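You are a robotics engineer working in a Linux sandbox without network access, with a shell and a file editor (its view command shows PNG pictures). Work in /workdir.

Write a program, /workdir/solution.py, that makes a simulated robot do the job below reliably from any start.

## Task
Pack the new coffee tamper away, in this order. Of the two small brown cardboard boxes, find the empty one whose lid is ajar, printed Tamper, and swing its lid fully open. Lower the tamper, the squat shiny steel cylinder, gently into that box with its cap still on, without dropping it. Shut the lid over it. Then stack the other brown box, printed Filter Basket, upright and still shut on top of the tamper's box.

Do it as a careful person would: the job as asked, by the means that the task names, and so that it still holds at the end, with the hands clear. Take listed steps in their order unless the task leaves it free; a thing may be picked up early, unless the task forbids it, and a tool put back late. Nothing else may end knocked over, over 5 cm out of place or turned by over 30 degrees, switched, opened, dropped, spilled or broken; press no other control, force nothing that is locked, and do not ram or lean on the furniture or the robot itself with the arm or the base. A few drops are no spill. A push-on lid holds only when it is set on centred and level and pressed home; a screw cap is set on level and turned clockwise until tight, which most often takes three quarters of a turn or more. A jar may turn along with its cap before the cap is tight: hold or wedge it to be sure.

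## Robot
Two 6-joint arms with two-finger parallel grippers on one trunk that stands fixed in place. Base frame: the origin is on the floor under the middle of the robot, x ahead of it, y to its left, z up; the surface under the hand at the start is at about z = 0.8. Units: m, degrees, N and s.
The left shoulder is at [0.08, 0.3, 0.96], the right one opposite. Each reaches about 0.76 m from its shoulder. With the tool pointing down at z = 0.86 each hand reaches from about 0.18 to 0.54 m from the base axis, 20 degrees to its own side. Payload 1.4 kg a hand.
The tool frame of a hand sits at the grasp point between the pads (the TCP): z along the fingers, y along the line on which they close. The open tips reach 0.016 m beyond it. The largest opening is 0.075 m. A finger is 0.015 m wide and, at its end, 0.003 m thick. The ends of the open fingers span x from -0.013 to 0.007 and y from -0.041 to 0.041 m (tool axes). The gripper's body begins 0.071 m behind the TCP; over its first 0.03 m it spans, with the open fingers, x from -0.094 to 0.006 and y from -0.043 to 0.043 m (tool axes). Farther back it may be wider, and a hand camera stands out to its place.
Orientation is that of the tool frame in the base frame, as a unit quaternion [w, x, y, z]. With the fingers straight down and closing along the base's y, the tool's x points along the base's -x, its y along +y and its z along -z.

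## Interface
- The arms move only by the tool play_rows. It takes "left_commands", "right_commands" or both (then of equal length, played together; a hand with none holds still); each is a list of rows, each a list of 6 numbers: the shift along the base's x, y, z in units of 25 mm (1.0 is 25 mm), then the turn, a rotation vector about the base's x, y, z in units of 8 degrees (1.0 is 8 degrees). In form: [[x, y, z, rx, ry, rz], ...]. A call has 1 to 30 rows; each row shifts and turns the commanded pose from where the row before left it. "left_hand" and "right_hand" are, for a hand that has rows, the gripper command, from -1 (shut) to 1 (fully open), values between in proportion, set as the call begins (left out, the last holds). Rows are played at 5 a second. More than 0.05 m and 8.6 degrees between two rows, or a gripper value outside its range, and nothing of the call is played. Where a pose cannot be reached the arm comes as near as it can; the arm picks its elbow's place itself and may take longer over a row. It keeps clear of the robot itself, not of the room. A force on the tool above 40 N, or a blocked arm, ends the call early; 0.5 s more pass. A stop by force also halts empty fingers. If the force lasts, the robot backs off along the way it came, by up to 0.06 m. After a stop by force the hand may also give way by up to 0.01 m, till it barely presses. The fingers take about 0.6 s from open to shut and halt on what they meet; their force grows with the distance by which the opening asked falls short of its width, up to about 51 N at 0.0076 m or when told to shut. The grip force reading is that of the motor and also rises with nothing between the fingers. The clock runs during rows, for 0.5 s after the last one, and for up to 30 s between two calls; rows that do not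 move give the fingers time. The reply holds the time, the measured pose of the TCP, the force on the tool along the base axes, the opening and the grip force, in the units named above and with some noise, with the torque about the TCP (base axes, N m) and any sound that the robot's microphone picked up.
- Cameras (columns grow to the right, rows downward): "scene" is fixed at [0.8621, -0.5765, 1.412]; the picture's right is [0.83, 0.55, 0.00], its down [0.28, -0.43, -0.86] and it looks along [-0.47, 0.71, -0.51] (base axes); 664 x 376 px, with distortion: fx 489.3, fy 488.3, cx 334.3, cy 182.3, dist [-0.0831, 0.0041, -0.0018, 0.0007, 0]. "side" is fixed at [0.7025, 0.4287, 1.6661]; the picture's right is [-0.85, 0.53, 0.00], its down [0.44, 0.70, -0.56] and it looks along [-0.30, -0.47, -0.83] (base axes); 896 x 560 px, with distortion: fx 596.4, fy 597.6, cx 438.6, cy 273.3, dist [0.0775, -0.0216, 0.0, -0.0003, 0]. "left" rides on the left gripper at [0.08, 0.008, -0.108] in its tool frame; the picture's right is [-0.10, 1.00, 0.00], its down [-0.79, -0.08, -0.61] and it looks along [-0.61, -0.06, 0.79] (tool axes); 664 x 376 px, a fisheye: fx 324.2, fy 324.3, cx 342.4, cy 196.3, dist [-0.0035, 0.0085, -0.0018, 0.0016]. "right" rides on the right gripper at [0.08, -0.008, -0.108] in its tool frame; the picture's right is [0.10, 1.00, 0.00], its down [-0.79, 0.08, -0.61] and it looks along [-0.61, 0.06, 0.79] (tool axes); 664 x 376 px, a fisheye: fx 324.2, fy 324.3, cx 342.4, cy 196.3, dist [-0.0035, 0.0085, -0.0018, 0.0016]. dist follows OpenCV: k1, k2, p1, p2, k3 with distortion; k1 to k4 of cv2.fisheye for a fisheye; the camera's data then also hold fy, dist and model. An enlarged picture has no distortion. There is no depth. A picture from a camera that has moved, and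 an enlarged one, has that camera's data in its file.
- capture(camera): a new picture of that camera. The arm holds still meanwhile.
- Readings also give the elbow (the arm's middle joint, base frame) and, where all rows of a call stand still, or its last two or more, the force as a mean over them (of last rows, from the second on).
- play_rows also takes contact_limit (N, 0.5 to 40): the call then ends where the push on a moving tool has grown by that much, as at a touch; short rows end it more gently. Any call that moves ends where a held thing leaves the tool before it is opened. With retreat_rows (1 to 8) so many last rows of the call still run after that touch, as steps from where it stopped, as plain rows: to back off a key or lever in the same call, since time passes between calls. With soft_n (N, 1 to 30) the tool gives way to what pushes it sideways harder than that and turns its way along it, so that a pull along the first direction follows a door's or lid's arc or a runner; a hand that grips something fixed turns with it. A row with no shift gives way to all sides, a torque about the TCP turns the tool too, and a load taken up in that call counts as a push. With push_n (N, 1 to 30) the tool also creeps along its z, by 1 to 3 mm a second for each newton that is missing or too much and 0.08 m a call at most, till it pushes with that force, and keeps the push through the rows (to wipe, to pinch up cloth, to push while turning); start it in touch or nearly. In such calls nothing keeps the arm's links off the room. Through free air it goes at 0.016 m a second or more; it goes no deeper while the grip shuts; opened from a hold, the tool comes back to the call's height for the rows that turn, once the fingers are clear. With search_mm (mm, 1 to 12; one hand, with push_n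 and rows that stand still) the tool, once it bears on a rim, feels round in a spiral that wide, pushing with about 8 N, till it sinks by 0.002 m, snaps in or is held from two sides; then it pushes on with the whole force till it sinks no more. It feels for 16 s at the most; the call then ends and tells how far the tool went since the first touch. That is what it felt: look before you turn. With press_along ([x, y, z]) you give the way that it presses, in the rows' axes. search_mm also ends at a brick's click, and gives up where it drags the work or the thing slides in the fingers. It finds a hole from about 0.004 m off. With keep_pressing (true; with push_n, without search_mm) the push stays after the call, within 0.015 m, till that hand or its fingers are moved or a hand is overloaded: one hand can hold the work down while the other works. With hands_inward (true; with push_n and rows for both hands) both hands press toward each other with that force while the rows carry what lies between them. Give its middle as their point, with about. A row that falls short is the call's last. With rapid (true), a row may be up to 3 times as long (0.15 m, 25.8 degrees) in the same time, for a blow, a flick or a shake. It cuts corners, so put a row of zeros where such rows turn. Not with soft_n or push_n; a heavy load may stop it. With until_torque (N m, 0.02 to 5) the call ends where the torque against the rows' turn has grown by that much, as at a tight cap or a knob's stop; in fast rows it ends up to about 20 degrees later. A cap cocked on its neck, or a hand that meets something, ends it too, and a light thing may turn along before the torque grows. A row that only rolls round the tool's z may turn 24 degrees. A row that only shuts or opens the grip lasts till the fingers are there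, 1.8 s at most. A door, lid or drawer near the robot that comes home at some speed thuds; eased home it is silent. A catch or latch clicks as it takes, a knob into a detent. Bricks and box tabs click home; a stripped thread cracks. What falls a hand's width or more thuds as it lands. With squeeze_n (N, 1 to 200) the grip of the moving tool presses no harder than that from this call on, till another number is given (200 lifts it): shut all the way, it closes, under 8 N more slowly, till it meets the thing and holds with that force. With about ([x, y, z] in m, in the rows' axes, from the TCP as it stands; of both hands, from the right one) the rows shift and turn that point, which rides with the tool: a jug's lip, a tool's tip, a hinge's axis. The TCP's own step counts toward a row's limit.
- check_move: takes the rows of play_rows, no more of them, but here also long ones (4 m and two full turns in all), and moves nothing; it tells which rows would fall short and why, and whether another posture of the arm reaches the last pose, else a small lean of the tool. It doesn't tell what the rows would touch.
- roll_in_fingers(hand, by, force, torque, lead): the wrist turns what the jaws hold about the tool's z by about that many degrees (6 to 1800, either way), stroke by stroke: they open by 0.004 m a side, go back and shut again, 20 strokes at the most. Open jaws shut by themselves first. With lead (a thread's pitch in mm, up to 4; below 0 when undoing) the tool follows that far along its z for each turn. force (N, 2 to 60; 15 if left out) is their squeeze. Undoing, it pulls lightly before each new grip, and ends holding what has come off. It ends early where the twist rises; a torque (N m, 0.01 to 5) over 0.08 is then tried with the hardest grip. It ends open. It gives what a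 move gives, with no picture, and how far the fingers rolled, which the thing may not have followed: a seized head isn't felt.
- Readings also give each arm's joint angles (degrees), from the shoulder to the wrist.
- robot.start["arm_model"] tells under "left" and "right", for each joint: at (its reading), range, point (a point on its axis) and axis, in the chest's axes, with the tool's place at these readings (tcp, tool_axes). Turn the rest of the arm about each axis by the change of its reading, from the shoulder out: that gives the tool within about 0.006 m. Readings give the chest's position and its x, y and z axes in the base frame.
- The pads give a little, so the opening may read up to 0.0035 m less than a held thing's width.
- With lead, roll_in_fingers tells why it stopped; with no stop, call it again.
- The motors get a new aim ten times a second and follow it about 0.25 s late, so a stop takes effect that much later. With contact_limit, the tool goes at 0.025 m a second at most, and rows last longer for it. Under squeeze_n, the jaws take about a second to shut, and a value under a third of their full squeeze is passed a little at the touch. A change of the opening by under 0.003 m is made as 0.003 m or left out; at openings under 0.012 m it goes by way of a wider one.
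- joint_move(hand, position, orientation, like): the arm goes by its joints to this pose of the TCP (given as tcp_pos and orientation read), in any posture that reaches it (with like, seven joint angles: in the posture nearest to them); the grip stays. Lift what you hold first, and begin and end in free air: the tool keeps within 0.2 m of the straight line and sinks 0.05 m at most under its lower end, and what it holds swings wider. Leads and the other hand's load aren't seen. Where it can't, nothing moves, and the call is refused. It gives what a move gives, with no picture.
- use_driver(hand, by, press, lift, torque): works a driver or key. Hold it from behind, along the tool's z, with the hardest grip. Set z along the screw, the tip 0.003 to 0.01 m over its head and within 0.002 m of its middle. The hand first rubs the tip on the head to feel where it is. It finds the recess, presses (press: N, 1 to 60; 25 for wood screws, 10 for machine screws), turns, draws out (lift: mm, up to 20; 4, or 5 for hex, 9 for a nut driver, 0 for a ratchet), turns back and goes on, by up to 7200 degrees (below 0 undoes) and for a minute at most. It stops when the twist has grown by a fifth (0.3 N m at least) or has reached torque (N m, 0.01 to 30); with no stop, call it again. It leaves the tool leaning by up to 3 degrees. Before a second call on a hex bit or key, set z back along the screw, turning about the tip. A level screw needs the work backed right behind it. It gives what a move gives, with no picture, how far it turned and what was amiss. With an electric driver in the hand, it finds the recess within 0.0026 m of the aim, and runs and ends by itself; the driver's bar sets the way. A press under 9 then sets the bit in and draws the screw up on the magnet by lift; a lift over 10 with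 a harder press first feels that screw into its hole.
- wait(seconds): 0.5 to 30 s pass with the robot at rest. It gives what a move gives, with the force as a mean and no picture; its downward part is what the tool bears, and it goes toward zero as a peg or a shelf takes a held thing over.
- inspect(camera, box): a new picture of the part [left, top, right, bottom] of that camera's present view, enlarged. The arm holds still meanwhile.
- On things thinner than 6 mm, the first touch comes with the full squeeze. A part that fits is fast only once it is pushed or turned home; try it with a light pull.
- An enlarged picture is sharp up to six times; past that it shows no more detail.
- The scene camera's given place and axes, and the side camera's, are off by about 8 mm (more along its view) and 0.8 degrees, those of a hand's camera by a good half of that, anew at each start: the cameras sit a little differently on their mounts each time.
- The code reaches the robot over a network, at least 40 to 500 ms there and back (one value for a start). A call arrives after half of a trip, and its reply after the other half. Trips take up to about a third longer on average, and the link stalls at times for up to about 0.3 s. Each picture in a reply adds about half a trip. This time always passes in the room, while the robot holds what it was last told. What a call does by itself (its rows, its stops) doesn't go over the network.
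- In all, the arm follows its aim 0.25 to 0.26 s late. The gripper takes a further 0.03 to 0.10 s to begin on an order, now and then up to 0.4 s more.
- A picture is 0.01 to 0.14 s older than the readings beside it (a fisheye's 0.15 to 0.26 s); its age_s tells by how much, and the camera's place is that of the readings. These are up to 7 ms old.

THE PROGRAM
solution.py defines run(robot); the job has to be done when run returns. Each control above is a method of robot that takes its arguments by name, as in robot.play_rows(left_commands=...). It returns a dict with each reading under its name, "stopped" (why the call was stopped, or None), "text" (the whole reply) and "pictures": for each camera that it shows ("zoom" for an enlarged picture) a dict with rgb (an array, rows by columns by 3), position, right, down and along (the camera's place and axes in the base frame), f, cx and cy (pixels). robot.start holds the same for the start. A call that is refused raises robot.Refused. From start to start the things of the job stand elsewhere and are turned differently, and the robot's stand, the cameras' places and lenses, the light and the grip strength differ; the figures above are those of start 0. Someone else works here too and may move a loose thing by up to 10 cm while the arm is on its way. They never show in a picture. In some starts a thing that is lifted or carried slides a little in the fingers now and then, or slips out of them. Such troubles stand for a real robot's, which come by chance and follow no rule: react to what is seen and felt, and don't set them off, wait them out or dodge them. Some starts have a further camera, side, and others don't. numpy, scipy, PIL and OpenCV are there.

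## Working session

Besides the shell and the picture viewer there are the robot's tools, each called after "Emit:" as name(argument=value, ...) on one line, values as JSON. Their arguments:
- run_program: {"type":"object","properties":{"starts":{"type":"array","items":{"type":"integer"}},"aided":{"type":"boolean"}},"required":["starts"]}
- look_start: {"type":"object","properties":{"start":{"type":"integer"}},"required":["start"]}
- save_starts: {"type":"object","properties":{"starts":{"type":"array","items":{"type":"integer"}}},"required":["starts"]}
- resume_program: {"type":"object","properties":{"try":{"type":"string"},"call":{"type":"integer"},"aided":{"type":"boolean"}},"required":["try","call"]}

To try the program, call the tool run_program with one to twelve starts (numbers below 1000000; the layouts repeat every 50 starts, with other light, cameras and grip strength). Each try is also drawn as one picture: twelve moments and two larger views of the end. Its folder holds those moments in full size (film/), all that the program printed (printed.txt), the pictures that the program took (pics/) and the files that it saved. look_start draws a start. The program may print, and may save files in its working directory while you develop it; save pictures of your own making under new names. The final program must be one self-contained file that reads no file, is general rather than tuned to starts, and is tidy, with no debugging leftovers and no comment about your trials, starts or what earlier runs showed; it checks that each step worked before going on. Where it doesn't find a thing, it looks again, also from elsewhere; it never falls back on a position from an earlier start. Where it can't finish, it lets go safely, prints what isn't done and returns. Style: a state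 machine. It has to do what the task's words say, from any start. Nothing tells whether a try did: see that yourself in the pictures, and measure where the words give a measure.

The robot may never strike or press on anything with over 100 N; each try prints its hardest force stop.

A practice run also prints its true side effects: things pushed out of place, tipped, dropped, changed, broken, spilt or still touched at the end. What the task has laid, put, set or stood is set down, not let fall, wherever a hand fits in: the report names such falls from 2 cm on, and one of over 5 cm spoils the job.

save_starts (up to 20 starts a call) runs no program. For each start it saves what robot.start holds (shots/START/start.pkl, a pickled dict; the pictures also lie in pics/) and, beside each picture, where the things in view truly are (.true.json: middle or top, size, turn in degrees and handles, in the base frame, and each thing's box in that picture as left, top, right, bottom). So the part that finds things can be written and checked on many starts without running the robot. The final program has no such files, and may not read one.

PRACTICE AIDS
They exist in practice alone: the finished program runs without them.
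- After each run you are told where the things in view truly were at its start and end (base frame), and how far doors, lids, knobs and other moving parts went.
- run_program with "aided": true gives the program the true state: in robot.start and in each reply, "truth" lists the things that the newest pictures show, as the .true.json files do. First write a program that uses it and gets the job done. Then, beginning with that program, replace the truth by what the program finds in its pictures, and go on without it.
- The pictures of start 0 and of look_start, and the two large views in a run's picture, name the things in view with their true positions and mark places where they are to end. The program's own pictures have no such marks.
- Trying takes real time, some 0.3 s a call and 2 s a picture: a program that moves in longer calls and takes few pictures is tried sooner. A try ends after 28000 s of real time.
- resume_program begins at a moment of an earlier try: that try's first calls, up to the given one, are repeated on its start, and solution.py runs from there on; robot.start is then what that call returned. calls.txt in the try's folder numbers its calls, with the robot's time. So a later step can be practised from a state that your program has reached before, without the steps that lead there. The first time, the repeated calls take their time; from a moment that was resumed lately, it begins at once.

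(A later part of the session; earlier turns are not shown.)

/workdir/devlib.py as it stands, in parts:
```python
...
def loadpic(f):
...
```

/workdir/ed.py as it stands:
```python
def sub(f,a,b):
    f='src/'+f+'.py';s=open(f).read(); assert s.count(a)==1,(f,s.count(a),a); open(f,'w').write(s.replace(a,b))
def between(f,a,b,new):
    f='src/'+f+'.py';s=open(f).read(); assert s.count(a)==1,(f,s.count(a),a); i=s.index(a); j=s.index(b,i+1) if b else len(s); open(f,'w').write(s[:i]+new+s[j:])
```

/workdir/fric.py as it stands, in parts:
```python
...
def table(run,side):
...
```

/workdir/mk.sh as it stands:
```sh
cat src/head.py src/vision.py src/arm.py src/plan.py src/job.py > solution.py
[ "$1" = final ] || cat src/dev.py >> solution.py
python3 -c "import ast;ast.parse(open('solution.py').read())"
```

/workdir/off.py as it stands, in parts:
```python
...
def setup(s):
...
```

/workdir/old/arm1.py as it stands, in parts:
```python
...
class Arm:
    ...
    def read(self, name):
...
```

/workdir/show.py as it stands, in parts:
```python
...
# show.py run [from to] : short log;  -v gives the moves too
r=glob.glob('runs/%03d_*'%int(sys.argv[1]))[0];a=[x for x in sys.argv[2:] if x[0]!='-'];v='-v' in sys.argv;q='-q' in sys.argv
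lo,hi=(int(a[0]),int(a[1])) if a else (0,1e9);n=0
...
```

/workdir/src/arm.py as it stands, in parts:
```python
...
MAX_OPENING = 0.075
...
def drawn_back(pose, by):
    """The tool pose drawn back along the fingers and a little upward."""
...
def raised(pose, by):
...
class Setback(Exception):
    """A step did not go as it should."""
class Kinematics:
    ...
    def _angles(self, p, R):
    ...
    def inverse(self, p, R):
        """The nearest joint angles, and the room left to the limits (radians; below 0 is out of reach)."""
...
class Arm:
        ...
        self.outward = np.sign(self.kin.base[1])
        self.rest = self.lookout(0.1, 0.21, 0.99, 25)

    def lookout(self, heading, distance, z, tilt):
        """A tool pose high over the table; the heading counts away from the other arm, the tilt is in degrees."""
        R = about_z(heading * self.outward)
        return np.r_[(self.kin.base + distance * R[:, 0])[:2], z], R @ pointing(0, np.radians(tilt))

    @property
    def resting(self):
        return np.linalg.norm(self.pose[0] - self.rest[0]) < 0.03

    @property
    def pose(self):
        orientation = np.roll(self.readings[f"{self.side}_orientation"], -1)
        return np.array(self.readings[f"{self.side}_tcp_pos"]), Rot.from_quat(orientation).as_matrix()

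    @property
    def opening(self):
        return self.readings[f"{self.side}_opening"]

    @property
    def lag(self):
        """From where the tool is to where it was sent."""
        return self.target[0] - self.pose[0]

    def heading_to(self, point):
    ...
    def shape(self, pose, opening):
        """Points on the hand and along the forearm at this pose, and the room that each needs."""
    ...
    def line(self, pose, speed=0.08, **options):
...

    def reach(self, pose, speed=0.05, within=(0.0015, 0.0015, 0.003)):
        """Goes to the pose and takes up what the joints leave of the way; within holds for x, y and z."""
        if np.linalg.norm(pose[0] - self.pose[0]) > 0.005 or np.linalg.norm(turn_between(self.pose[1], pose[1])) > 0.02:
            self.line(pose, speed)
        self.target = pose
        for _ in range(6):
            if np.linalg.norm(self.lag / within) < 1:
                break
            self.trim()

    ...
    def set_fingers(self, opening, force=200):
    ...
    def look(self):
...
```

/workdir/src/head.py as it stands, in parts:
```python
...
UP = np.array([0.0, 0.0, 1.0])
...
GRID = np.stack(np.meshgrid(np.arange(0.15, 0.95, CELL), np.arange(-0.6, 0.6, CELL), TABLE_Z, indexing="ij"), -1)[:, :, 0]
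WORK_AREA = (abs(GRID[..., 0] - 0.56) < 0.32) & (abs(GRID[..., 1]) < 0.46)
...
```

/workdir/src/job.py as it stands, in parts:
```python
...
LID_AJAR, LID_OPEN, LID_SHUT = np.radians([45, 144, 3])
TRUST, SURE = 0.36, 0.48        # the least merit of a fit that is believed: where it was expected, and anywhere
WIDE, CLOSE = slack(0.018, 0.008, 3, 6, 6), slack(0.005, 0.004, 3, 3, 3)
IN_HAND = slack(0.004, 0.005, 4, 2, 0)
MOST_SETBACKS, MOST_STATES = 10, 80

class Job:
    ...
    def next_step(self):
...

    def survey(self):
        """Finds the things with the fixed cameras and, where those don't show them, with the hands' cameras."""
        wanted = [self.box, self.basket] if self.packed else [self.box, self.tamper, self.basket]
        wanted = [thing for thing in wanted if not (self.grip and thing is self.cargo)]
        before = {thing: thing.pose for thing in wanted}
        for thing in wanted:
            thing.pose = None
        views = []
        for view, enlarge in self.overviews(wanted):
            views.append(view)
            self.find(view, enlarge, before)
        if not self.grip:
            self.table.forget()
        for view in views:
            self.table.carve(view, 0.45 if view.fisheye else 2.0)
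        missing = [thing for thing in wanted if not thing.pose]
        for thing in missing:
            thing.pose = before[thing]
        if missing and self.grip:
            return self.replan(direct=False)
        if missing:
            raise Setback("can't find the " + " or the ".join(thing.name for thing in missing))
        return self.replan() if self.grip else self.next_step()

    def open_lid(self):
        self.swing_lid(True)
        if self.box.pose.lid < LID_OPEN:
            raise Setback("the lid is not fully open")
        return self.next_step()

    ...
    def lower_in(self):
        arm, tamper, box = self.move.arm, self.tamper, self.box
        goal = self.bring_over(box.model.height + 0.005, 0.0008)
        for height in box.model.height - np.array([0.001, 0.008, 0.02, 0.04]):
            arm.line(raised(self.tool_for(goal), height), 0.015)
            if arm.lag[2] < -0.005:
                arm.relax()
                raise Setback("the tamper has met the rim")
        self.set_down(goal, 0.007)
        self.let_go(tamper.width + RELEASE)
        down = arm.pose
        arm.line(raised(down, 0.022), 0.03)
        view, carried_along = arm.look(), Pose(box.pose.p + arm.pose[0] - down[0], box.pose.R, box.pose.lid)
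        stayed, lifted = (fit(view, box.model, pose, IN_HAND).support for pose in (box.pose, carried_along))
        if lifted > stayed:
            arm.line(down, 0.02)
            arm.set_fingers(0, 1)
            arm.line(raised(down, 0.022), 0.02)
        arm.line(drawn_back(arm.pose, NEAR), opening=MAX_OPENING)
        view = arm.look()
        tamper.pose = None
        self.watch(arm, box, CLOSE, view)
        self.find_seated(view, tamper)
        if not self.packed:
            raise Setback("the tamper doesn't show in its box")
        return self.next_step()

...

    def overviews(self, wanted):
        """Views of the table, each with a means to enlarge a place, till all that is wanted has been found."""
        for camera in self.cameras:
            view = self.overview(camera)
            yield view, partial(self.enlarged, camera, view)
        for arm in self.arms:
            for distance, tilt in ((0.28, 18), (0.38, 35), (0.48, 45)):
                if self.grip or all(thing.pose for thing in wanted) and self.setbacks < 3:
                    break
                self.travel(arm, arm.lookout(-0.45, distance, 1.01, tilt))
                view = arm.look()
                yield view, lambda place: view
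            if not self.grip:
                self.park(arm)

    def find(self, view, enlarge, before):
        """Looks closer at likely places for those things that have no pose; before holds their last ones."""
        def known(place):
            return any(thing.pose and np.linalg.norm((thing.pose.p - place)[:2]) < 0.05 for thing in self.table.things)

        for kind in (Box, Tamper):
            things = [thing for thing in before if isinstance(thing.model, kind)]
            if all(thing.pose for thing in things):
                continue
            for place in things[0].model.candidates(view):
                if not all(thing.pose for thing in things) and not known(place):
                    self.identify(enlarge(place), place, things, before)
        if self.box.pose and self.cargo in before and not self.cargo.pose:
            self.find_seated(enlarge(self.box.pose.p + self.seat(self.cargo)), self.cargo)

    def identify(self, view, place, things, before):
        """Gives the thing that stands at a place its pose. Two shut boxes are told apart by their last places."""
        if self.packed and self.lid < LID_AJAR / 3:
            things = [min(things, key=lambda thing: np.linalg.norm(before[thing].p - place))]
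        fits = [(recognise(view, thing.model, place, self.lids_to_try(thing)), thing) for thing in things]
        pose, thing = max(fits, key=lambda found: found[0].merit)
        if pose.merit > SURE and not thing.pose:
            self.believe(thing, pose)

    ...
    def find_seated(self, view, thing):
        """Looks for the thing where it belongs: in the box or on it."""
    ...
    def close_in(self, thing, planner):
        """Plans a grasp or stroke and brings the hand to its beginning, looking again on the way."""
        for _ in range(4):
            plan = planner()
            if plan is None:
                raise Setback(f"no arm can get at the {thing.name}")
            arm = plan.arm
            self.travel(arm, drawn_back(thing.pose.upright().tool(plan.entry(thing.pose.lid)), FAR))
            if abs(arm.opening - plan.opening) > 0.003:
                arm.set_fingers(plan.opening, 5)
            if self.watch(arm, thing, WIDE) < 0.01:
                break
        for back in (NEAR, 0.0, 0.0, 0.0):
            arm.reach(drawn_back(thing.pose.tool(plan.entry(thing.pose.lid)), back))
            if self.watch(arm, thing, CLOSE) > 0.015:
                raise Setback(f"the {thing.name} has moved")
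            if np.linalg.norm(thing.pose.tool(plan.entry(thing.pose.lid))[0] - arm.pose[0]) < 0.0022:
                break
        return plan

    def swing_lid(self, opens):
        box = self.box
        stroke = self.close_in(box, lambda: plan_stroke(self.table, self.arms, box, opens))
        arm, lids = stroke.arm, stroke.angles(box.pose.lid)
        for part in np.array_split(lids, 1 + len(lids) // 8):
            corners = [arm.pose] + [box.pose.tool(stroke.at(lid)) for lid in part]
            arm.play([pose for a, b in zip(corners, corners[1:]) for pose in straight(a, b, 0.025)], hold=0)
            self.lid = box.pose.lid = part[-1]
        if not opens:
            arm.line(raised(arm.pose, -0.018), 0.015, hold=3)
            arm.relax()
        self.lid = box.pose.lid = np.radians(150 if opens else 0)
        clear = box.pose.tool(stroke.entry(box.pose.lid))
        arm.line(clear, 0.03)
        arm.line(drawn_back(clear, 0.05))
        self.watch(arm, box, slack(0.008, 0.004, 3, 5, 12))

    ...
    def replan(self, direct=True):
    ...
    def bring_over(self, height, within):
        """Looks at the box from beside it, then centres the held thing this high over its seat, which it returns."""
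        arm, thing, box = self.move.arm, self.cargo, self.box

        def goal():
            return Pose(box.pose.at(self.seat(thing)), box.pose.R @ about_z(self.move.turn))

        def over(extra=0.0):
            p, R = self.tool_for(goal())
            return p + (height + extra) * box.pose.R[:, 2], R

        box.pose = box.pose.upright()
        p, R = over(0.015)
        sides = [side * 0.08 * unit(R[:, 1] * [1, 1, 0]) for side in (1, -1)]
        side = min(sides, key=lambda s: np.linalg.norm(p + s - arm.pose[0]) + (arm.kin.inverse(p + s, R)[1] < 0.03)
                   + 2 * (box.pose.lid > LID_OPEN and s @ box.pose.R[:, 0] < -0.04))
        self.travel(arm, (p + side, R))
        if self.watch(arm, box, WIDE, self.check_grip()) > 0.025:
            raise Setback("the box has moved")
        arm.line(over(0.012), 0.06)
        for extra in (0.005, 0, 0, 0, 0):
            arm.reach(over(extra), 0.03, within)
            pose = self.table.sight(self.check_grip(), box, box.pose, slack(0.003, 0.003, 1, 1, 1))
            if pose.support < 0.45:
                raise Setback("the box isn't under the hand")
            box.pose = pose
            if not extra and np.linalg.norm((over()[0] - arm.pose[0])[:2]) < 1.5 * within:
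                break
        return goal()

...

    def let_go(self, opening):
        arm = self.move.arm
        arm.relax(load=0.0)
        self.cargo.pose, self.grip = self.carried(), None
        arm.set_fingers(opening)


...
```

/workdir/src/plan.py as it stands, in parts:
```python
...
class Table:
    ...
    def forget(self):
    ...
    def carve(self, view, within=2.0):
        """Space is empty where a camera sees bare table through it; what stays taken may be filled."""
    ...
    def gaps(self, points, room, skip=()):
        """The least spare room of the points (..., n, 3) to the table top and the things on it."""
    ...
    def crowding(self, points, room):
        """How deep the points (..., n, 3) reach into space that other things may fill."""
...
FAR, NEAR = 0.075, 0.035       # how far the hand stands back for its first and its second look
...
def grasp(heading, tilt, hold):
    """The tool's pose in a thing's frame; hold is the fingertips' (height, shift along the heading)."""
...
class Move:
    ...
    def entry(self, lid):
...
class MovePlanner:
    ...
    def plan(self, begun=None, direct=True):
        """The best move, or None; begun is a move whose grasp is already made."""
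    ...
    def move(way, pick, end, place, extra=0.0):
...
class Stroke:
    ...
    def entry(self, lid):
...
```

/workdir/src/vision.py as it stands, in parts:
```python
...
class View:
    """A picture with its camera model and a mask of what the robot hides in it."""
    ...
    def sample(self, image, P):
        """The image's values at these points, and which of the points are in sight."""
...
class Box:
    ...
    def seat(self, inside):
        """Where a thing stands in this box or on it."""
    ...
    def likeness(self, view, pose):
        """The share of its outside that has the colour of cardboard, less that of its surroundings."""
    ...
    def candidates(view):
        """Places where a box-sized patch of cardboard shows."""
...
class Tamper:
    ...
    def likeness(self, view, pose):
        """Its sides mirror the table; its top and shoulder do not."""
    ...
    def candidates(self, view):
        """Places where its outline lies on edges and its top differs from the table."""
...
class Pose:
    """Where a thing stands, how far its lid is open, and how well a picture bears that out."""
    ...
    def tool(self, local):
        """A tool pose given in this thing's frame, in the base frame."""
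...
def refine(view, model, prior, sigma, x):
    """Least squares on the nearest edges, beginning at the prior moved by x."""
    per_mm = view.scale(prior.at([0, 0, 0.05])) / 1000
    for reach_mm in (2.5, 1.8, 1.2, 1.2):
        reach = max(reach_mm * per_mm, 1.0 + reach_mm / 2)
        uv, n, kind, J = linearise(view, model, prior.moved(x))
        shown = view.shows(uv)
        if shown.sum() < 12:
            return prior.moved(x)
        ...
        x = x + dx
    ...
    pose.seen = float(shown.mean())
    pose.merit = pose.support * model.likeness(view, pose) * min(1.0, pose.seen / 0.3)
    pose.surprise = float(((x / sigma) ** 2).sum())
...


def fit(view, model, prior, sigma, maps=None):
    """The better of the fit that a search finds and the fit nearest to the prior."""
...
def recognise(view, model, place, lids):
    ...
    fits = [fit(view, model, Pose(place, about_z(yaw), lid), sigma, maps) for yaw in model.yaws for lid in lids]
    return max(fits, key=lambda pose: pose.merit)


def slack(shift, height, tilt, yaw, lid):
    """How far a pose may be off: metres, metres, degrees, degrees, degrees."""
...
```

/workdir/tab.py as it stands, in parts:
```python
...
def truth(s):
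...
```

```bash
cd /workdir && ls runs/013_start0/pics | grep png | sed -n 1,200p | tr '\n' ' ' | cut -c1-900; python3 - <<'E'
import glob
from devlib import *
for f in('head','vision'):exec(open(f'src/{f}.py').read())
for f in sorted(glob.glob('runs/013_start0/pics/*left.png'))[:40]:
    v=View(loadpic(f));im = cv2.GaussianBlur(v.rgb.astype(np.float32), (0, 0), 1.3) + 3
    hue = im[..., 1:] / im[..., :1]
    found, shown = v.sample(hue, GRID[WORK_AREA]);found=found[shown]
    print(f[-12:-9],shown.sum(),np.median(found[found[:, 0] <= np.median(found[:, 0])], 0).round(2),int(v.rgb.mean()),end=' | ')
E
```

```text
000_left.png 000_right.png 000_scene.png 000_side.png 002_left.png 006_right.png 009_side.png 010_zoom.png 011_zoom.png 012_zoom.png 013_zoom.png 015_scene.png 017_left.png 020_left.png 022_left.png 027_left.png 038_left.png 040_left.png 043_left.png 046_left.png 049_left.png 051_left.png 055_left.png 058_left.png 069_left.png 072_left.png 074_left.png 077_left.png 079_left.png 083_left.png 085_left.png 092_left.png 098_left.png 116_left.png 126_side.png 127_zoom.png 128_zoom.png 129_zoom.png 131_zoom.png 132_zoom.png 133_zoom.png 134_zoom.png 135_zoom.png 137_zoom.png 138_scene.png 139_zoom.png 140_zoom.png 141_zoom.png 142_zoom.png 144_left.png 146_left.png 149_left.png 152_right.png 154_right.png 159_left.png 161_left.png 167_left.png 172_left.png 185_left.png 187_left.png 189_left.png 193_left.png 199_left.png 204_side.png 205_zoom.png 206_zoom.png 208_zoom.png 209_scene.png 211_left
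000 16723 [0.53 0.26] 58 | 002 19272 [0.51 0.24] 59 | 017 13886 [0.52 0.25] 62 | 020 13469 [0.51 0.24] 59 | 022 13730 [0.53 0.27] 66 | 027 13693 [0.54 0.28] 56 | 038 13412 [0.51 0.24] 62 | 040 10570 [0.56 0.31] 84 | 043 8856 [0.56 0.31] 79 | 046 8575 [0.58 0.34] 68 | 049 8142 [0.61 0.39] 73 | 051 8128 [0.61 0.38] 65 | 055 7753 [0.6  0.36] 70 | 058 10515 [0.59 0.31] 54 | 069 11467 [0.59 0.34] 69 | 072 12380 [0.51 0.23] 51 | 074 11995 [0.51 0.24] 45 | 077 11414 [0.54 0.27] 47 | 079 11379 [0.54 0.28] 53 | 083 11544 [0.53 0.27] 53 | 085 17152 [0.52 0.25] 55 | 092 17114 [0.52 0.24] 59 | 098 17065 [0.52 0.25] 61 | 116 16517 [0.54 0.28] 60 | 144 21763 [0.52 0.24] 68 | 146 18168 [0.52 0.25] 75 | 149 12272 [0.53 0.26] 83 | 159 13592 [0.52 0.24] 61 | 161 13480 [0.52 0.25] 64 | 167 13288 [0.52 0.26] 57 | 172 13214 [0.55 0.29] 58 | 185 12432 [0.52 0.25] 59 | 187 5830 [0.56 0.3 ] 80 | 189 5746 [0.57 0.32] 85 | 193 5229 [0.59 0.31] 78 | 199 4994 [0.58 0.28] 63 | 211 6143 [0.55 0.3 ] 72 | 213 5944 [0.56 0.31] 79 | 218 5392 [0.58 0.31] 71 | 221 5081 [0.59 0.3 ] 68 | 
```

```bash
cd /workdir && python3 show.py 13 30 84 | grep ' fit ' | cut -c1-130; python3 - <<'E'
from ed import *
sub('vision','pose.merit = pose.support * model.likeness(view, pose) * min(1.0, pose.seen / 0.3)','pose.merit = pose.support * min(1.0, pose.seen / 0.3)')
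sub('vision','''    return max(fits, key=lambda pose: pose.merit)

''','''    for pose in fits:
        pose.merit *= model.likeness(view, pose)
    return max(fits, key=lambda pose: pose.merit)

''')
sub('job','TRUST, SURE = 0.36, 0.48 ','TRUST, SURE = 0.43, 0.50 ')
between('job','''        down = arm.pose
''','''        view = arm.look()
        tamper.pose = None''','''        self.slip_out()
        arm.line(drawn_back(arm.pose, NEAR), opening=MAX_OPENING)
''')
sub('job','''    def let_go(self, opening):''','''    def slip_out(self):
        """Lifts the barely opened fingers out of the box; if it comes along, tries again with them less open."""
        arm, box, down = self.move.arm, self.box, self.move.arm.pose
        for opening in (self.tamper.width + 0.0005, self.tamper.width - 0.0005, None):
            arm.line(raised(down, 0.022), 0.03)
            halfway = Pose(box.pose.p + 0.008 * UP, box.pose.R, box.pose.lid)
            if fit(arm.look(), box.model, halfway, slack(0.003, 0.009, 2, 2, 2)).p[2] - box.pose.p[2] < 0.011:
                return
            arm.line(down, 0.02)
            if opening is None:
                raise Setback("the fingers stick in the box")
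            arm.set_fingers(0, 5)
            arm.set_fingers(opening, 2)

    def let_go(self, opening):''')
sub('job','arm.line(raised(arm.pose, -0.018), 0.015, hold=3)','arm.line(raised(arm.pose, -0.015), 0.005, hold=2)')
between('job','    def survey(self):','    def open_lid','''    def survey(self):
        """Finds the things with the fixed cameras and, where those don't show them, with the hands' cameras."""
        before = {thing: thing.pose for thing in self.table.things}
        for thing in self.wanted:
            thing.pose = None
        views = []
        for view, enlarge in self.overviews():
            views.append(view)
            self.find(view, enlarge, before)
        if not self.grip:
            self.table.forget()
        for view in views:
            self.table.carve(view, 0.45 if view.fisheye else 2.0)
        missing = self.missing()
        for thing in missing:
            thing.pose = before[thing]
        if missing and self.grip:
            return self.replan(direct=False)
        if missing:
            raise Setback("can't find the " + " or the ".join(thing.name for thing in missing))
        return self.replan() if self.grip else self.next_step()

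''')
sub('job','''    @property
    def stacked''','''    @property
    def wanted(self):
        """The things that are neither packed away nor in the hand."""
        return [thing for thing in self.table.things
                if not (self.packed and thing is self.tamper or self.grip and thing is self.cargo)]

    def missing(self, kind=object):
        return [thing for thing in self.wanted if not thing.pose and isinstance(thing.model, kind)]

    @property
    def stacked''')
sub('job','def overviews(self, wanted):','def overviews(self):')
sub('job','if self.grip or all(thing.pose for thing in wanted) and self.setbacks < 3:','if self.grip or not self.missing():')
between('job','''        for kind in (Box, Tamper):''','    def identify','''        for kind in (Box, Tamper):
            things = [thing for thing in self.wanted if isinstance(thing.model, kind)]
            for place in things[0].model.candidates(view) if self.missing(kind) else []:
                if self.missing(kind) and not known(place):
                    self.identify(enlarge(place), place, things, before)
            if kind is Box and self.box.pose and self.cargo in self.missing() and before[self.cargo]:
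                self.find_seated(enlarge(self.box.pose.p + self.seat(self.cargo)), self.cargo)

''')
sub('job','''            arm.reach(over(extra), 0.03, within)''','''            arm.reach(over(extra), 0.03, (within, within, 0.003))''')
sub('job','''            arm.reach(drawn_back(thing.pose.tool(plan.entry(thing.pose.lid)), back))
''','''            arm.reach(drawn_back(thing.pose.tool(plan.entry(thing.pose.lid)), back), within=0.004 if back else 0.0015)
''')
sub('arm','def reach(self, pose, speed=0.05, within=(0.0015, 0.0015, 0.003)):','def reach(self, pose, speed=0.05, within=0.0015):')
sub('arm','within holds for x, y and z.','within may differ for x, y and z.')
sub('job','MOST_SETBACKS, MOST_STATES = 10, 80','MOST_SETBACKS, MOST_STATES = 3, 80')
E
sh mk.sh
```

```text
 f11 #30 fit BOX [425.5 -26. 801.2] yaw -149.0 tilt [-1.7 -0.7] lid 150.6 m0.83 s0.83 v0.92 ERR [5.7 2.2 1.1] y-1.0 l0.6 
 f12 #32 fit tamper [659. 6.4 808.5] yaw -0.0 tilt [-1.6 -1.8] lid 0.0 m0.65 s0.65 v1.00 ERR [6.3 -3.5 3.5] y-0.0 l0.0 
 f13 #34 fit tamper [655.8 5.2 809.2] yaw -0.0 tilt [-0.4 -2.3] lid 0.0 m0.69 s0.69 v1.00 ERR [4.4 -5.1 4.1] y-0.0 l0.0 
 f14 #37 fit tamper [654.8 4.4 809.3] yaw -0.0 tilt [-0.9 -2.] lid 0.0 m0.57 s0.57 v1.00 ERR [2.8 -5.8 4.3] y-0.0 l0.0 
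 f15 #39 fit tamper [653.6 3.7 808.7] yaw 0.0 tilt [0.6 -2.7] lid 0.0 m0.65 s0.65 v1.00 ERR [3.2 -7.2 3.6] y0.0 l0.0 
 f16 #41 fit tamper [654.3 3.5 808.5] yaw 0.0 tilt [0.2 -1.9] lid 0.0 m0.62 s0.62 v0.85 ERR [3.5 -6.6 3.4] y0.0 l0.0 
 f17 #44 fit tamper [655.8 4.2 829.7] yaw 0.3 tilt [-0.1 -2.9] lid 0.0 m0.58 s0.58 v0.85 ERR [3.7 -5.8 7.7] y0.0 l0.0 
 f18 #46 fit tamper [309.7 -122.7 828.9] yaw -33.3 tilt [0.3 0.8] lid 0.0 m0.56 s0.56 v0.84 ERR [3.9 -10.8 6.9] y-0.0 l0.0 
 f19 #55 fit tamper [313. -118. 807.2] yaw -33.3 tilt [-1.4 -1.2] lid 0.0 m0.61 s0.61 v1.00 
 f20 #57 fit tamper [312.7 -115. 802.5] yaw -33.3 tilt [-0.9 -1.9] lid 0.0 m0.68 s0.68 v1.00 
 f21 #59 fit tamper [309.6 -116.1 803.7] yaw -33.3 tilt [-0.9 -1.3] lid 0.0 m0.72 s0.72 v1.00 
 f22 #61 fit tamper [308.7 -116.8 804.7] yaw -33.3 tilt [-0.9 -0.5] lid 0.0 m0.81 s0.81 v1.00 
 f23 #63 fit tamper [309. -116.4 804.8] yaw -33.3 tilt [-0.9 -0.6] lid 0.0 m0.81 s0.81 v0.85 ERR [2.1 -8. 4.8] y-0.0 l0.0 
 f24 #66 fit tamper [309.9 -116.8 827.5] yaw -33.3 tilt [-1.1 -0.5] lid 0.0 m0.79 s0.79 v0.85 ERR [2.7 -8.4 6.5] y-0.0 l0.0 
 f25 #68 fit tamper [389.4 -85.7 881.9] yaw 12.2 tilt [0.3 0.7] lid 0.0 m0.75 s0.75 v0.85 ERR [2.7 -2. 2.9] y0.0 l0.0 
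 f26 #68 fit BOX [423.1 -31.7 804.7] yaw -149.3 tilt [-0.6 0.1] lid 150.6 m0.83 s0.83 v0.84 ERR [4.5 -2.6 4.7] y-1.3 l0.6 
 f27 #74 fit tamper [423.1 -31.5 886.] yaw 11.6 tilt [-0.7 -0.] lid 0.0 m0.70 s0.70 v0.86 ERR [2.3 -2.6 3.] y0.0 l0.0 
 f28 #74 fit BOX [422.7 -30.6 801.6] yaw -149.6 tilt [-0.7 -0.1] lid 150.1 m0.86 s0.86 v0.60 ERR [3.9 -1.7 1.6] y-1.6 l0.1 
 f29 #79 fit tamper [421.6 -31.4 879.3] yaw 11.2 tilt [-0.9 0.1] lid 0.0 m0.71 s0.71 v0.85 ERR [2.7 -3.3 2.3] y0.0 l0.0 
 f30 #79 fit BOX [422.4 -31.4 801.9] yaw -149.7 tilt [-0.7 -0.1] lid 149.9 m0.85 s0.85 v0.62 ERR [3.6 -2.6 1.9] y-1.7 l-0.1 
```

Emit:
run_program(starts=[0,1,2], aided=true)

```text
start 0: the program ran to its end; ended at 359 s after 182 calls; force stops 0; side effects: none; picture: runs/016_start0/film.png
truly, at the start (base frame, m): tamper box lid middle [0.422, -0.026, 0.894], turned to 44.3 degrees (shut 0.0, open 150.0); coffee tamper middle [0.651, 0.008, 0.845], turned -70.0 degrees; tamper box middle [0.417, -0.029, 0.834], turned 122.0 degrees; basket box middle [0.696, 0.19, 0.832], turned -74.0 degrees; tamping mat middle [0.56, -0.38, 0.803], turned -86.0 degrees; espresso cup middle [0.525, 0.46, 0.828], turned 180.0 degrees; espresso cup middle [0.54, 0.55, 0.828], turned 110.0 degrees; milk pitcher middle [0.651, 0.435, 0.847], turned 60.0 degrees; basket box lid middle [0.7, 0.191, 0.864], turned to -0.0 degrees (shut 0.0, open 150.0); teaspoon middle [0.715, -0.41, 0.807], turned -10.0 degrees; kitchen scale middle [0.58, -0.61, 0.809], turned -90.0 degrees; bubble wrap middle [0.644, 0.031, 0.803], its own corners [[0.595, 0.128, 0.809], [0.597, -0.067, 0.809], [0.703, -0.07, 0.803], [0.695, 0.129, 0.803]], 100% lying open; kitchen scale tare button middle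 [0.494, -0.665, 0.819], slid to -0.0 (shut 0.0, open 0.002); tamper cap middle [0.651, 0.008, 0.818], turned -70.0 degrees; sugar bowl middle [0.74, -0.495, 0.82], turned -90.0 degrees
truly, at the end (base frame, m): tamper box lid middle [0.472, 0.006, 0.888], turned to 150.0 degrees (shut 0.0, open 150.0); coffee tamper middle [0.417, -0.028, 0.842], turned -39.0 degrees; tamper box middle [0.418, -0.029, 0.834], turned 123.0 degrees; basket box middle [0.696, 0.19, 0.832], turned -74.0 degrees; espresso cup middle [0.525, 0.46, 0.828], turned 180.0 degrees; tamping mat middle [0.56, -0.38, 0.803], turned -86.0 degrees; espresso cup middle [0.54, 0.55, 0.828], turned 110.0 degrees; milk pitcher middle [0.651, 0.435, 0.847], turned 60.0 degrees; kitchen scale tare button middle [0.494, -0.665, 0.819], slid to -0.0 (shut 0.0, open 0.002)
truly, parts that move: tamper box lid turns from 0 (shut) to 150 (open) degrees: 44.3 at the start, 44.3 to 150 on the way, 150 at the end; basket box lid turns from 0 (shut) to 150 (open) degrees: -0 at the start, -0 to -0 on the way, -0 at the end; kitchen scale tare button slides from 0 (shut) to 2 (open) mm: -0 at the start, -0 to -0 on the way, -0 at the end; brew lever turns from 0 (shut) to 62 (open) degrees: -0 at the start, -0 to -0 on the way, -0 at the end

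start 1: the program ran to its end; ended at 569 s after 217 calls; force stops 0; side effects: none; picture: runs/016_start1/film.png
truly, at the start (base frame, m): tamper box lid middle [0.613, -0.25, 0.894], turned to 44.3 degrees (shut 0.0, open 150.0); coffee tamper middle [0.701, -0.042, 0.845], turned -70.0 degrees; tamper box middle [0.609, -0.247, 0.834], turned 52.0 degrees; basket box middle [0.758, 0.247, 0.832], turned -28.0 degrees; espresso cup middle [0.575, 0.41, 0.828], turned 180.0 degrees; tamping mat middle [0.61, -0.43, 0.803], turned -86.0 degrees; espresso cup middle [0.59, 0.5, 0.828], turned 110.0 degrees; milk pitcher middle [0.701, 0.385, 0.847], turned 60.0 degrees; basket box lid middle [0.76, 0.251, 0.864], turned to -0.0 degrees (shut 0.0, open 150.0); tamper cap middle [0.701, -0.042, 0.818], turned -70.0 degrees; bubble wrap middle [0.694, -0.019, 0.803], its own corners [[0.645, 0.078, 0.809], [0.647, -0.117, 0.809], [0.753, -0.12, 0.803], [0.745, 0.079, 0.803]], 100% lying open; teaspoon middle [0.765, -0.46, 0.807], turned -10.0 degrees; brew lever middle [0.647, 0.62, 1.048], turned to -0.0 degrees (shut 0.0, open 62.0); kitchen scale middle [0.63, -0.66, 0.809], turned -90.0 degrees; kitchen scale tare button middle [0.544, -0.715, 0.819], slid to -0.0 (shut 0.0, open 0.002)
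truly, at the end (base frame, m): tamper box lid middle [0.664, -0.289, 0.888], turned to 150.0 degrees (shut 0.0, open 150.0); coffee tamper middle [0.617, -0.249, 0.842], turned -84.0 degrees; tamper box middle [0.614, -0.249, 0.834], turned 51.0 degrees; basket box middle [0.758, 0.247, 0.832], turned -28.0 degrees; espresso cup middle [0.575, 0.41, 0.828], turned 180.0 degrees; espresso cup middle [0.59, 0.5, 0.828], turned 110.0 degrees; tamping mat middle [0.61, -0.43, 0.803], turned -86.0 degrees
truly, parts that move: tamper box lid turns from 0 (shut) to 150 (open) degrees: 44.3 at the start, 44.3 to 150 on the way, 150 at the end; basket box lid turns from 0 (shut) to 150 (open) degrees: -0 at the start, -0 to -0 on the way, -0 at the end; brew lever turns from 0 (shut) to 62 (open) degrees: -0 at the start, -0 to -0 on the way, -0 at the end; kitchen scale tare button slides from 0 (shut) to 2 (open) mm: -0 at the start, -0 to -0 on the way, -0 at the end

start 2: the program ran to its end; ended at 282 s after 92 calls; force stops 0; side effects: none; picture: runs/016_start2/film.png
truly, at the start (base frame, m): tamper box lid middle [0.586, 0.02, 0.894], turned to 44.3 degrees (shut 0.0, open 150.0); coffee tamper middle [0.751, 0.058, 0.845], turned -70.0 degrees; tamper box middle [0.591, 0.022, 0.834], turned -73.0 degrees; basket box middle [0.623, 0.322, 0.832], turned -137.0 degrees; basket box lid middle [0.626, 0.319, 0.864], turned to -0.0 degrees (shut 0.0, open 150.0); tamping mat middle [0.66, -0.33, 0.803], turned -86.0 degrees; espresso cup middle [0.625, 0.51, 0.828], turned 180.0 degrees; kitchen scale tare button middle [0.594, -0.615, 0.819], slid to -0.0 (shut 0.0, open 0.002); espresso cup middle [0.64, 0.6, 0.828], turned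 110.0 degrees; kitchen scale middle [0.68, -0.56, 0.809], turned -90.0 degrees; milk pitcher middle [0.751, 0.485, 0.847], turned 60.0 degrees; bubble wrap middle [0.744, 0.081, 0.803], its own corners [[0.695, 0.178, 0.809], [0.697, -0.017, 0.809], [0.803, -0.02, 0.803], [0.795, 0.179, 0.803]], 100% lying open; tamper cap middle [0.751, 0.058, 0.818], turned -70.0 degrees
truly, at the end (base frame, m): tamper box lid middle [0.526, -0.002, 0.888], turned to 149.3 degrees (shut 0.0, open 150.0); coffee tamper middle [0.751, 0.058, 0.845], turned -70.0 degrees; tamper box middle [0.586, 0.02, 0.834], turned -70.0 degrees; basket box middle [0.623, 0.322, 0.832], turned -137.0 degrees; basket box lid middle [0.626, 0.319, 0.864], turned to -0.0 degrees (shut 0.0, open 150.0); right table drawer middle [0.524, -0.4, 0.707], slid to 0.0 (shut 0.0, open 0.28); tamping mat middle [0.66, -0.33, 0.803], turned -86.0 degrees; espresso cup middle [0.625, 0.51, 0.828], turned 180.0 degrees
truly, parts that move: tamper box lid turns from 0 (shut) to 150 (open) degrees: 44.3 at the start, 44.3 to 150 on the way, 149.3 at the end; basket box lid turns from 0 (shut) to 150 (open) degrees: -0 at the start, -0 to -0 on the way, -0 at the end; kitchen scale tare button slides from 0 (shut) to 2 (open) mm: -0 at the start, -0 to -0 on the way, -0 at the end; right table drawer slides from 0 (shut) to 280 (open) mm: 0 at the start, 0 to 0 on the way, 0 at the end
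```

```bash
cd /workdir && python3 - <<'E'
s=open('show.py').read()
s=s.replace("r=glob.glob('runs/%03d_*'%int(sys.argv[1]))[0]","k=sys.argv[1].split('.');r=glob.glob('runs/%03d_*%s'%(int(k[0]),'start'+k[1] if k[1:] else ''))[0]")
open('show.py','w').write(s)
E
for s in 0 1 2; do echo "--$s"; python3 show.py 16.$s -q | cut -c1-120 | tr '\n' ';' | cut -c1-1300; echo; done
```

```text
--0
== PREPARE #0 ;== SURVEY #6 ;== OPEN_LID #12 ; plan ('left' 'tilt 30' 'over -6' 0.075) ; plan ('left' 'tilt 30' 'over -7' 0.075) ;== PICK #31 ; plan ('left' 52 (0.032 0.003 0.0) -47 'cost 2.3' [0.31 -0.12 0.8] 'turn' -12) ; plan ('left' 52 (0.032 0.003 0.0) -26 'cost 2.3' [0.43 -0.2 0.8] 'turn' -27) ;== SET_ASIDE #44 ;== PICK #55 ; plan ('right' 18 (0.054 -0.003 0.3) 42 'cost 0.8' None 'turn' 183) ; plan ('right' 18 (0.054 -0.003 0.3) 44 'cost 0.5' None 'turn' 181) ;== LOWER_IN #73 ;LOWER_IN: the tamper doesn't show in its box ;== RECOVER #97 ;== SURVEY #101 ;SURVEY: can't find the tamper ;== RECOVER #128 ;== SURVEY #128 ;SURVEY: can't find the tamper ;== RECOVER #155 ;== SURVEY #155 ;SURVEY: can't find the tamper ;== GIVE_UP #182 ;Not done: lower the tamper into it; shut its lid; stack the BSK on it. ;== RECOVER #182 ;cpu 98 mounts [[2.7 -0.6 -5.7 2.8 4.9 1.8] [-0.4 2.4 4.1 1.3 0.5 4.2]] ;

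--1
== PREPARE #0 ;== SURVEY #6 ;== OPEN_LID #12 ; plan ('right' 'tilt 38' 'over -12' 0.0) ; plan ('right' 'tilt 38' 'over -12' 0.0) ;== PICK #34 ; plan ('right' 61 (0.054 -0.003 0.3) 1 'cost 4.8' [0.51 -0.16 0.8] 'turn' 16) ; plan ('right' 61 (0.054 -0.003 0.3) 22 'cost 4.8' [0.51 -0.16 0.8] 'turn' -5) ;== SET_ASIDE #50 ;== PICK #62 ; plan ('right' 30 (0.054 -0.003 0.3) 22 'cost 3.0' None 'turn' 203) ;== LOWER_IN #77 ;LOWER_IN: the tamper doesn't show in its box ;== RECOVER #114 ;== SURVEY #118 ;SURVEY: can't find the tamper ;== RECOVER #147 ;== SURVEY #147 ;SURVEY: can't find the tamper ;== RECOVER #182 ;== SURVEY #182 ;SURVEY: can't find the tamper ;== GIVE_UP #217 ;Not done: open the tamper's box; lower the tamper into it; shut its lid; stack the BSK on it. ;== RECOVER #217 ;cpu 303 mounts [[0.5 1.6 -4.3 2.5 2.2 8.0] [1.1 -0.5 -6.9 -0.5 0.0 0.9]] ;

--2
== PREPARE #0 ;== SURVEY #6 ;== OPEN_LID #13 ; plan ('left' 'tilt 38' 'over 7' 0.075) ; plan ('left' 'tilt 38' 'over 8' 0.075) ;== PICK #31 ; plan None ;PICK: no arm can get at the tamper ;== RECOVER #31 ;== SURVEY #35 ;== OPEN_LID #44 ; plan ('right' 'tilt 46' 'over -31' 0.0) ; plan ('left' 'tilt 38' 'over 7' 0.075) ;OPEN_LID: the BOX has moved ;== RECOVER #60 ;== SURVEY #64 ;== PICK #72 ; plan ('left' 67 (0.054 -0.003 0.3) -22 'cost 13.2' [0.51 0.12 0.8] 'turn' 0) ; plan None ;PICK: no arm can get at the tamper ;== RECOVER #74 ;== SURVEY #78 ;== PICK #86 ; plan ('left' 67 (0.054 -0.003 0.3) -22 'cost 13.2' [0.51 0.12 0.8] 'turn' 0) ; plan None ;PICK: no arm can get at the tamper ;== GIVE_UP #88 ;Not done: lower the tamper into it; shut its lid; stack the BSK on it. ;== RECOVER #88 ;cpu 108 mounts [[0.6 1.8 3.6 2.3 -1.0 -5.4] [2.7 1.2 -3.9 3.4 3.2 1.4]] ;
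```

```bash
cd /workdir && python3 show.py 16.0 93 111 | cut -c1-140; python3 show.py 16.1 100 150 | grep -v 'rec tamper\|rec BSK'| cut -c1-140;  python3 show.py 16.2 28 74 | grep -v 'rec tamper\|rec BSK'| cut -c1-140
```

```text
 f34 #95 fit BOX [416.5 -30.3 798.1] yaw -150.4 tilt [1.8 0.1] lid 148.9 m0.77 s0.77 v0.76 ERR [0.4 -1.2 -1.9] y-3.4 l-1.1 
 f35 #97 fit BOX [415.7 -31.8 799.4] yaw -150.4 tilt [1.9 0.1] lid 150.4 m0.79 s0.79 v0.82 ERR [-0.4 -2.7 -0.6] y-3.4 l0.4 
 f36 #97 fit tamper [415.7 -31.8 801.4] yaw -150.4 tilt [1.9 0.1] lid 0.0 m0.00 s0.00 v0.00 ERR [0.7 -3.7 -0.6] y0.0 l0.0 
LOWER_IN: the tamper doesn't show in its box 
== RECOVER #97 
== SURVEY #101 
 f37 #103 rec BOX [750.3 28.7 787.3] yaw 45.0 tilt [-0.8 -1.5] lid -1.4 m0.23 s0.39 v1.00 ERR [331.5 56.2 -12.7] y12.0 l-151.4 
 f38 #103 rec BSK [724.4 14.1 791.3] yaw -6.8 tilt [-0.4 0.3] lid 0.0 m0.22 s0.35 v1.00 ERR [28.1 -175.6 -8.7] y-22.8 l0.0 
 f39 #104 rec BOX [691.1 188. 795.7] yaw -74.1 tilt [0.7 0.6] lid 9.7 m0.77 s0.80 v1.00 ERR [273.8 217.6 -4.3] y-17.1 l-140.3 
 f40 #104 rec BSK [691.6 187. 795.5] yaw 15.8 tilt [-0.4 -0.6] lid 0.0 m0.80 s0.83 v1.00 ERR [-4.8 -3.6 -4.5] y-0.2 l0.0 
 f41 #105 rec BOX [411.7 -31.7 797.6] yaw -147.5 tilt [-1.7 -1.] lid 156.1 m0.75 s0.79 v1.00 ERR [-8.1 -3.8 -2.5] y-0.5 l6.1 
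 f42 #105 rec BSK [411.9 -30.9 799.7] yaw 33.0 tilt [-1.3 -2.1] lid 0.0 m0.56 s0.71 v1.00 ERR [-285.5 -223.1 -0.3] y17.0 l0.0 
 f43 #106 rec tamper [725.2 20.1 808.] yaw 0.1 tilt [0.3 0.2] lid 0.0 m0.24 s0.24 v1.00 ERR [308.5 48.2 6.] y0.0 l0.0 
 f44 #107 rec tamper [781.5 28.8 796.9] yaw 0.1 tilt [0.3 1.3] lid 0.0 m0.21 s0.21 v1.00 ERR [364.8 58.2 -5.2] y0.0 l0.0 
 f45 #108 rec tamper [866.1 -214.1 795.8] yaw 0.1 tilt [-1. 1.1] lid 0.0 m0.08 s0.28 v1.00 ERR [448. -184.9 -6.3] y0.0 l0.0 
 f46 #109 rec tamper [734.3 -464.1 795.3] yaw 0.0 tilt [0.5 -0.2] lid 0.0 m0.27 s0.27 v1.00 ERR [317.8 -436.3 -6.7] y0.0 l0.0 
 f47 #111 rec tamper [542.2 445.4 805.7] yaw 0.4 tilt [0.9 -0.6] lid 0.0 m0.15 s0.24 v1.00 ERR [126.1 472.8 3.7] y0.0 l0.0 
 f34 #112 fit BOX [617.9 -250.7 801.4] yaw 140.8 tilt [-0.3 1.] lid 150.5 m0.80 s0.80 v0.77 ERR [3.5 -0.6 1.4] y-0.2 l0.5 
 f35 #114 fit BOX [617.9 -250.4 801.5] yaw 140.9 tilt [-0.7 0.9] lid 150.7 m0.79 s0.79 v0.82 ERR [3.2 -0.5 1.5] y-0.1 l0.7 
 f36 #114 fit tamper [617.9 -250.4 803.5] yaw 140.9 tilt [-0.7 0.9] lid 0.0 m0.00 s0.00 v0.00 ERR [0.2 -0.5 1.5] y-0.0 l0.0 
LOWER_IN: the tamper doesn't show in its box 
== RECOVER #114 
== SURVEY #118 
 f37 #120 rec BOX [788.7 -54.9 802.2] yaw -58.8 tilt [0.7 -0.4] lid 0.1 m0.19 s0.28 v1.00 ERR [175.5 193.7 2.2] y-19.8 l-149.9 
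 f39 #121 rec BOX [752.6 246.6 796.9] yaw -117.3 tilt [0.1 0.5] lid 1.4 m0.82 s0.85 v1.00 ERR [138.8 496.1 -3.1] y11.7 l-148.6 
 f41 #122 rec BOX [658.8 -299.1 791.9] yaw -39.1 tilt [0.7 -0.1] lid 29.9 m0.29 s0.54 v1.00 ERR [45.6 -50.1 -8.1] y-0.1 l-120.1 
 f43 #123 rec BOX [608.4 -256.7 793.8] yaw 141.7 tilt [0.4 0.2] lid 150.3 m0.75 s0.83 v1.00 ERR [-5.1 -7.5 -6.3] y0.7 l0.3 
SURVEY: can't find the tamper 
== RECOVER #147 
== SURVEY #147 
 f88 #149 rec BOX [790.1 -52.3 804.5] yaw -57.6 tilt [-0.2 -0.4] lid -0.7 m0.18 s0.28 v1.00 ERR [175.8 196.3 4.5] y-18.6 l-150.7 
 f90 #150 rec BOX [752.6 246.6 796.9] yaw -117.3 tilt [0.1 0.5] lid 1.4 m0.84 s0.85 v1.00 ERR [138.8 496.2 -3.1] y11.7 l-148.6 
 f13 #31 fit BOX [592.2 20.3 799.8] yaw 18.7 tilt [-0.8 0.6] lid 150.0 m0.75 s0.75 v0.70 ERR [3.3 -1. -0.2] y0.7 l0.0 
== PICK #31 
 plan None 
PICK: no arm can get at the tamper 
== RECOVER #31 
== SURVEY #35 
 f14 #37 rec BOX [851.9 46. 775.1] yaw 43.3 tilt [-0.1 -2.3] lid -3.8 m0.17 s0.41 v1.00 ERR [263.8 21.5 -25.] y25.3 l-153.8 
 f16 #38 rec BOX [614.6 306.2 803.] yaw -46.8 tilt [0. 1.9] lid 2.3 m0.68 s0.73 v1.00 ERR [26.6 286.2 3.] y25.2 l-147.7 
 f18 #39 rec BOX [245.4 290.9 804.1] yaw -22.4 tilt [0.1 0.] lid 29.0 m0.01 s0.34 v0.81 ERR [-342.5 268.9 4.1] y-40.4 l-121.0 
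 f20 #40 rec BOX [517.4 -31.3 791.3] yaw -161.2 tilt [0.3 0.8] lid 29.6 m0.31 s0.57 v1.00 ERR [-70.2 -52.4 -8.7] y0.8 l-120.4 
 f22 #41 rec BOX [579.8 -5.1 795.7] yaw 17.8 tilt [0.7 0.4] lid -0.8 m0.73 s0.85 v1.00 ERR [-7.4 -26.7 -4.3] y-0.2 l-150.8 
 f24 #42 fit tamper [579.8 -5.1 797.7] yaw 17.8 tilt [0.7 0.4] lid 0.0 m0.00 s0.00 v0.00 ERR [-170.4 -62.7 -7.3] y0.0 l0.0 
== OPEN_LID #44 
 plan ('right' 'tilt 46' 'over -31' 0.0) 
 f26 #47 fit BOX [577. 20.7 793.8] yaw 18.5 tilt [9.5 2.] lid 5.1 m0.77 s0.77 v1.00 ERR [-1.1 0.8 -7.] y0.5 l-144.9 
 plan ('left' 'tilt 38' 'over 7' 0.075) 
 f27 #50 fit BOX [590.8 20. 799.6] yaw 20.0 tilt [-0.8 -0.5] lid -0.7 m0.73 s0.73 v0.84 ERR [1.9 -2.5 -0.4] y2.0 l-150.7 
 f28 #52 fit BOX [591.2 18.9 798.9] yaw 20.1 tilt [-1. -0.2] lid -0.6 m0.70 s0.70 v0.84 ERR [2.2 -3.4 -1.1] y2.1 l-150.6 
 f29 #60 fit BOX [588.9 16.6 807.4] yaw 20.2 tilt [-11.1 -4.1] lid -0.8 m0.85 s0.85 v0.93 ERR [-2.7 -4.7 0.1] y0.2 l-149.3 
OPEN_LID: the BOX has moved 
== RECOVER #60 
== SURVEY #64 
 f30 #66 rec BOX [850.6 43.1 773.] yaw 44.4 tilt [0.3 -0.9] lid -1.4 m0.17 s0.43 v1.00 ERR [264.9 22.1 -27.] y24.4 l-150.7 
 f32 #67 rec BOX [614.5 306.3 803.5] yaw -46.8 tilt [0.1 2.] lid 2.2 m0.68 s0.73 v1.00 ERR [28.6 288.5 3.4] y23.2 l-147.1 
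 f34 #68 rec BOX [267.7 315.2 799.4] yaw 156.9 tilt [1. -0.4] lid 100.1 m0.00 s0.13 v1.00 ERR [-317.3 294.8 -0.6] y-43.1 l-49.2 
 f36 #69 rec BOX [577.5 -7.1 796.1] yaw 19.3 tilt [0.5 0.6] lid 150.1 m0.74 s0.84 v1.00 ERR [-7.9 -26.5 -3.9] y-0.7 l0.8 
 f38 #70 fit tamper [580.4 -7.1 796.7] yaw 19.3 tilt [0.9 1.4] lid 0.0 m0.10 s0.10 v0.37 ERR [-169.7 -63.7 -8.3] y0.0 l0.0 
== PICK #72 
 plan ('left' 67 (0.054 -0.003 0.3) -22 'cost 13.2' [0.51 0.12 0.8] 'turn' 0) 
 f40 #74 fit tamper [757.5 54.3 804.1] yaw 0.0 tilt [1. -1.2] lid 0.0 m0.47 s0.47 v0.84 ERR [7.6 -5. -1.] y0.0 l0.0 
 plan None 
PICK: no arm can get at the tamper 
== RECOVER #74 
```

```bash
cd /workdir && cat > t_far.py <<'E'
exec(open('off.py').read())
np.set_printoptions(precision=3,suppress=True)
D=[]
for s in range(50):
    T=truth(s);f=lambda n:min(np.hypot(T[n]['centre'][0]-.08,T[n]['centre'][1]-y) for y in(.3,-.3))
    D.append((s,f('coffee tamper'),f('basket box'),f('tamper box')))
for k in(1,2,3):print([(d[0],round(float(d[k]),3)) for d in sorted(D,key=lambda d:-d[k])[:9]])
st,arms,tb,box,tm,bb,vs=setup(2);box.pose.lid=np.radians(150);a=arms[0]
print(a.kin.links,a.kin.wrist,a.kin.shoulder,np.degrees(a.kin.limits).round())
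for tilt in(61,64,67,70,73,76,79):
  for dh in (0,):
    tool=tm.pose.tool(grasp(a.heading_to(tm.pose.p)+np.radians(dh),np.radians(tilt),tm.holds[1]))
    q,room=a.kin.inverse(*tool);P,r=a.shape(tool,.075)
    print(tilt,dh,np.degrees(q).round(),'room %.3f spare %.4f'%(room,a.kin._angles(*tool)[1]),'gap',tb.gaps(P[None],r,[tm]),'table',(P[:,2]-r).min().round(3),'crowd',tb.crowding(P[None],r))
E
python3 t_far.py
```

```text
[(2, 0.713), (13, 0.713), (23, 0.713), (48, 0.713), (5, 0.686), (9, 0.686), (10, 0.686), (16, 0.686), (17, 0.686)]
[(45, 0.717), (13, 0.713), (46, 0.696), (11, 0.686), (1, 0.68), (43, 0.679), (17, 0.679), (5, 0.677), (16, 0.658)]
[(2, 0.582), (37, 0.546), (49, 0.544), (19, 0.542), (1, 0.532), (16, 0.529), (21, 0.515), (11, 0.497), (26, 0.496)]
[np.float64(0.2640364747530159), np.float64(0.2521868553275527), np.float64(0.07395031720681097)] [-0.044 -0.    -0.166] (np.float64(0.020000249998437525), np.float64(0.9599)) [[-148.  -88.    2.  -88.    2. -118.]
 [ 173.  118.  175.   88.  178.  118.]]
61 0 [19. 77. 26. 16. 90. -0.] room -0.049 spare -0.0019 gap [0.014] table 0.831 crowd [0.03]
64 0 [19. 74. 33.  9. 90. -0.] room 0.043 spare 0.0073 gap [0.014] table 0.823 crowd [0.034]
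67 0 [19. 71. 42. -0. 90. -0.] room 0.128 spare 0.0158 gap [0.014] table 0.816 crowd [0.037]
70 0 [19. 69. 48. -8. 90. -0.] room 0.205 spare 0.0235 gap [0.008] table 0.808 crowd [0.041]
73 0 [ 19.  68.  53. -14.  90.  -0.] room 0.274 spare 0.0304 gap [0.001] table 0.801 crowd [0.045]
76 0 [ 19.  68.  57. -21.  90.  -0.] room 0.334 spare 0.0364 gap [-0.007] table 0.793 crowd [0.049]
79 0 [ 19.  68.  60. -27.  90.  -0.] room 0.385 spare 0.0415 gap [-0.014] table 0.786 crowd [0.051]
```

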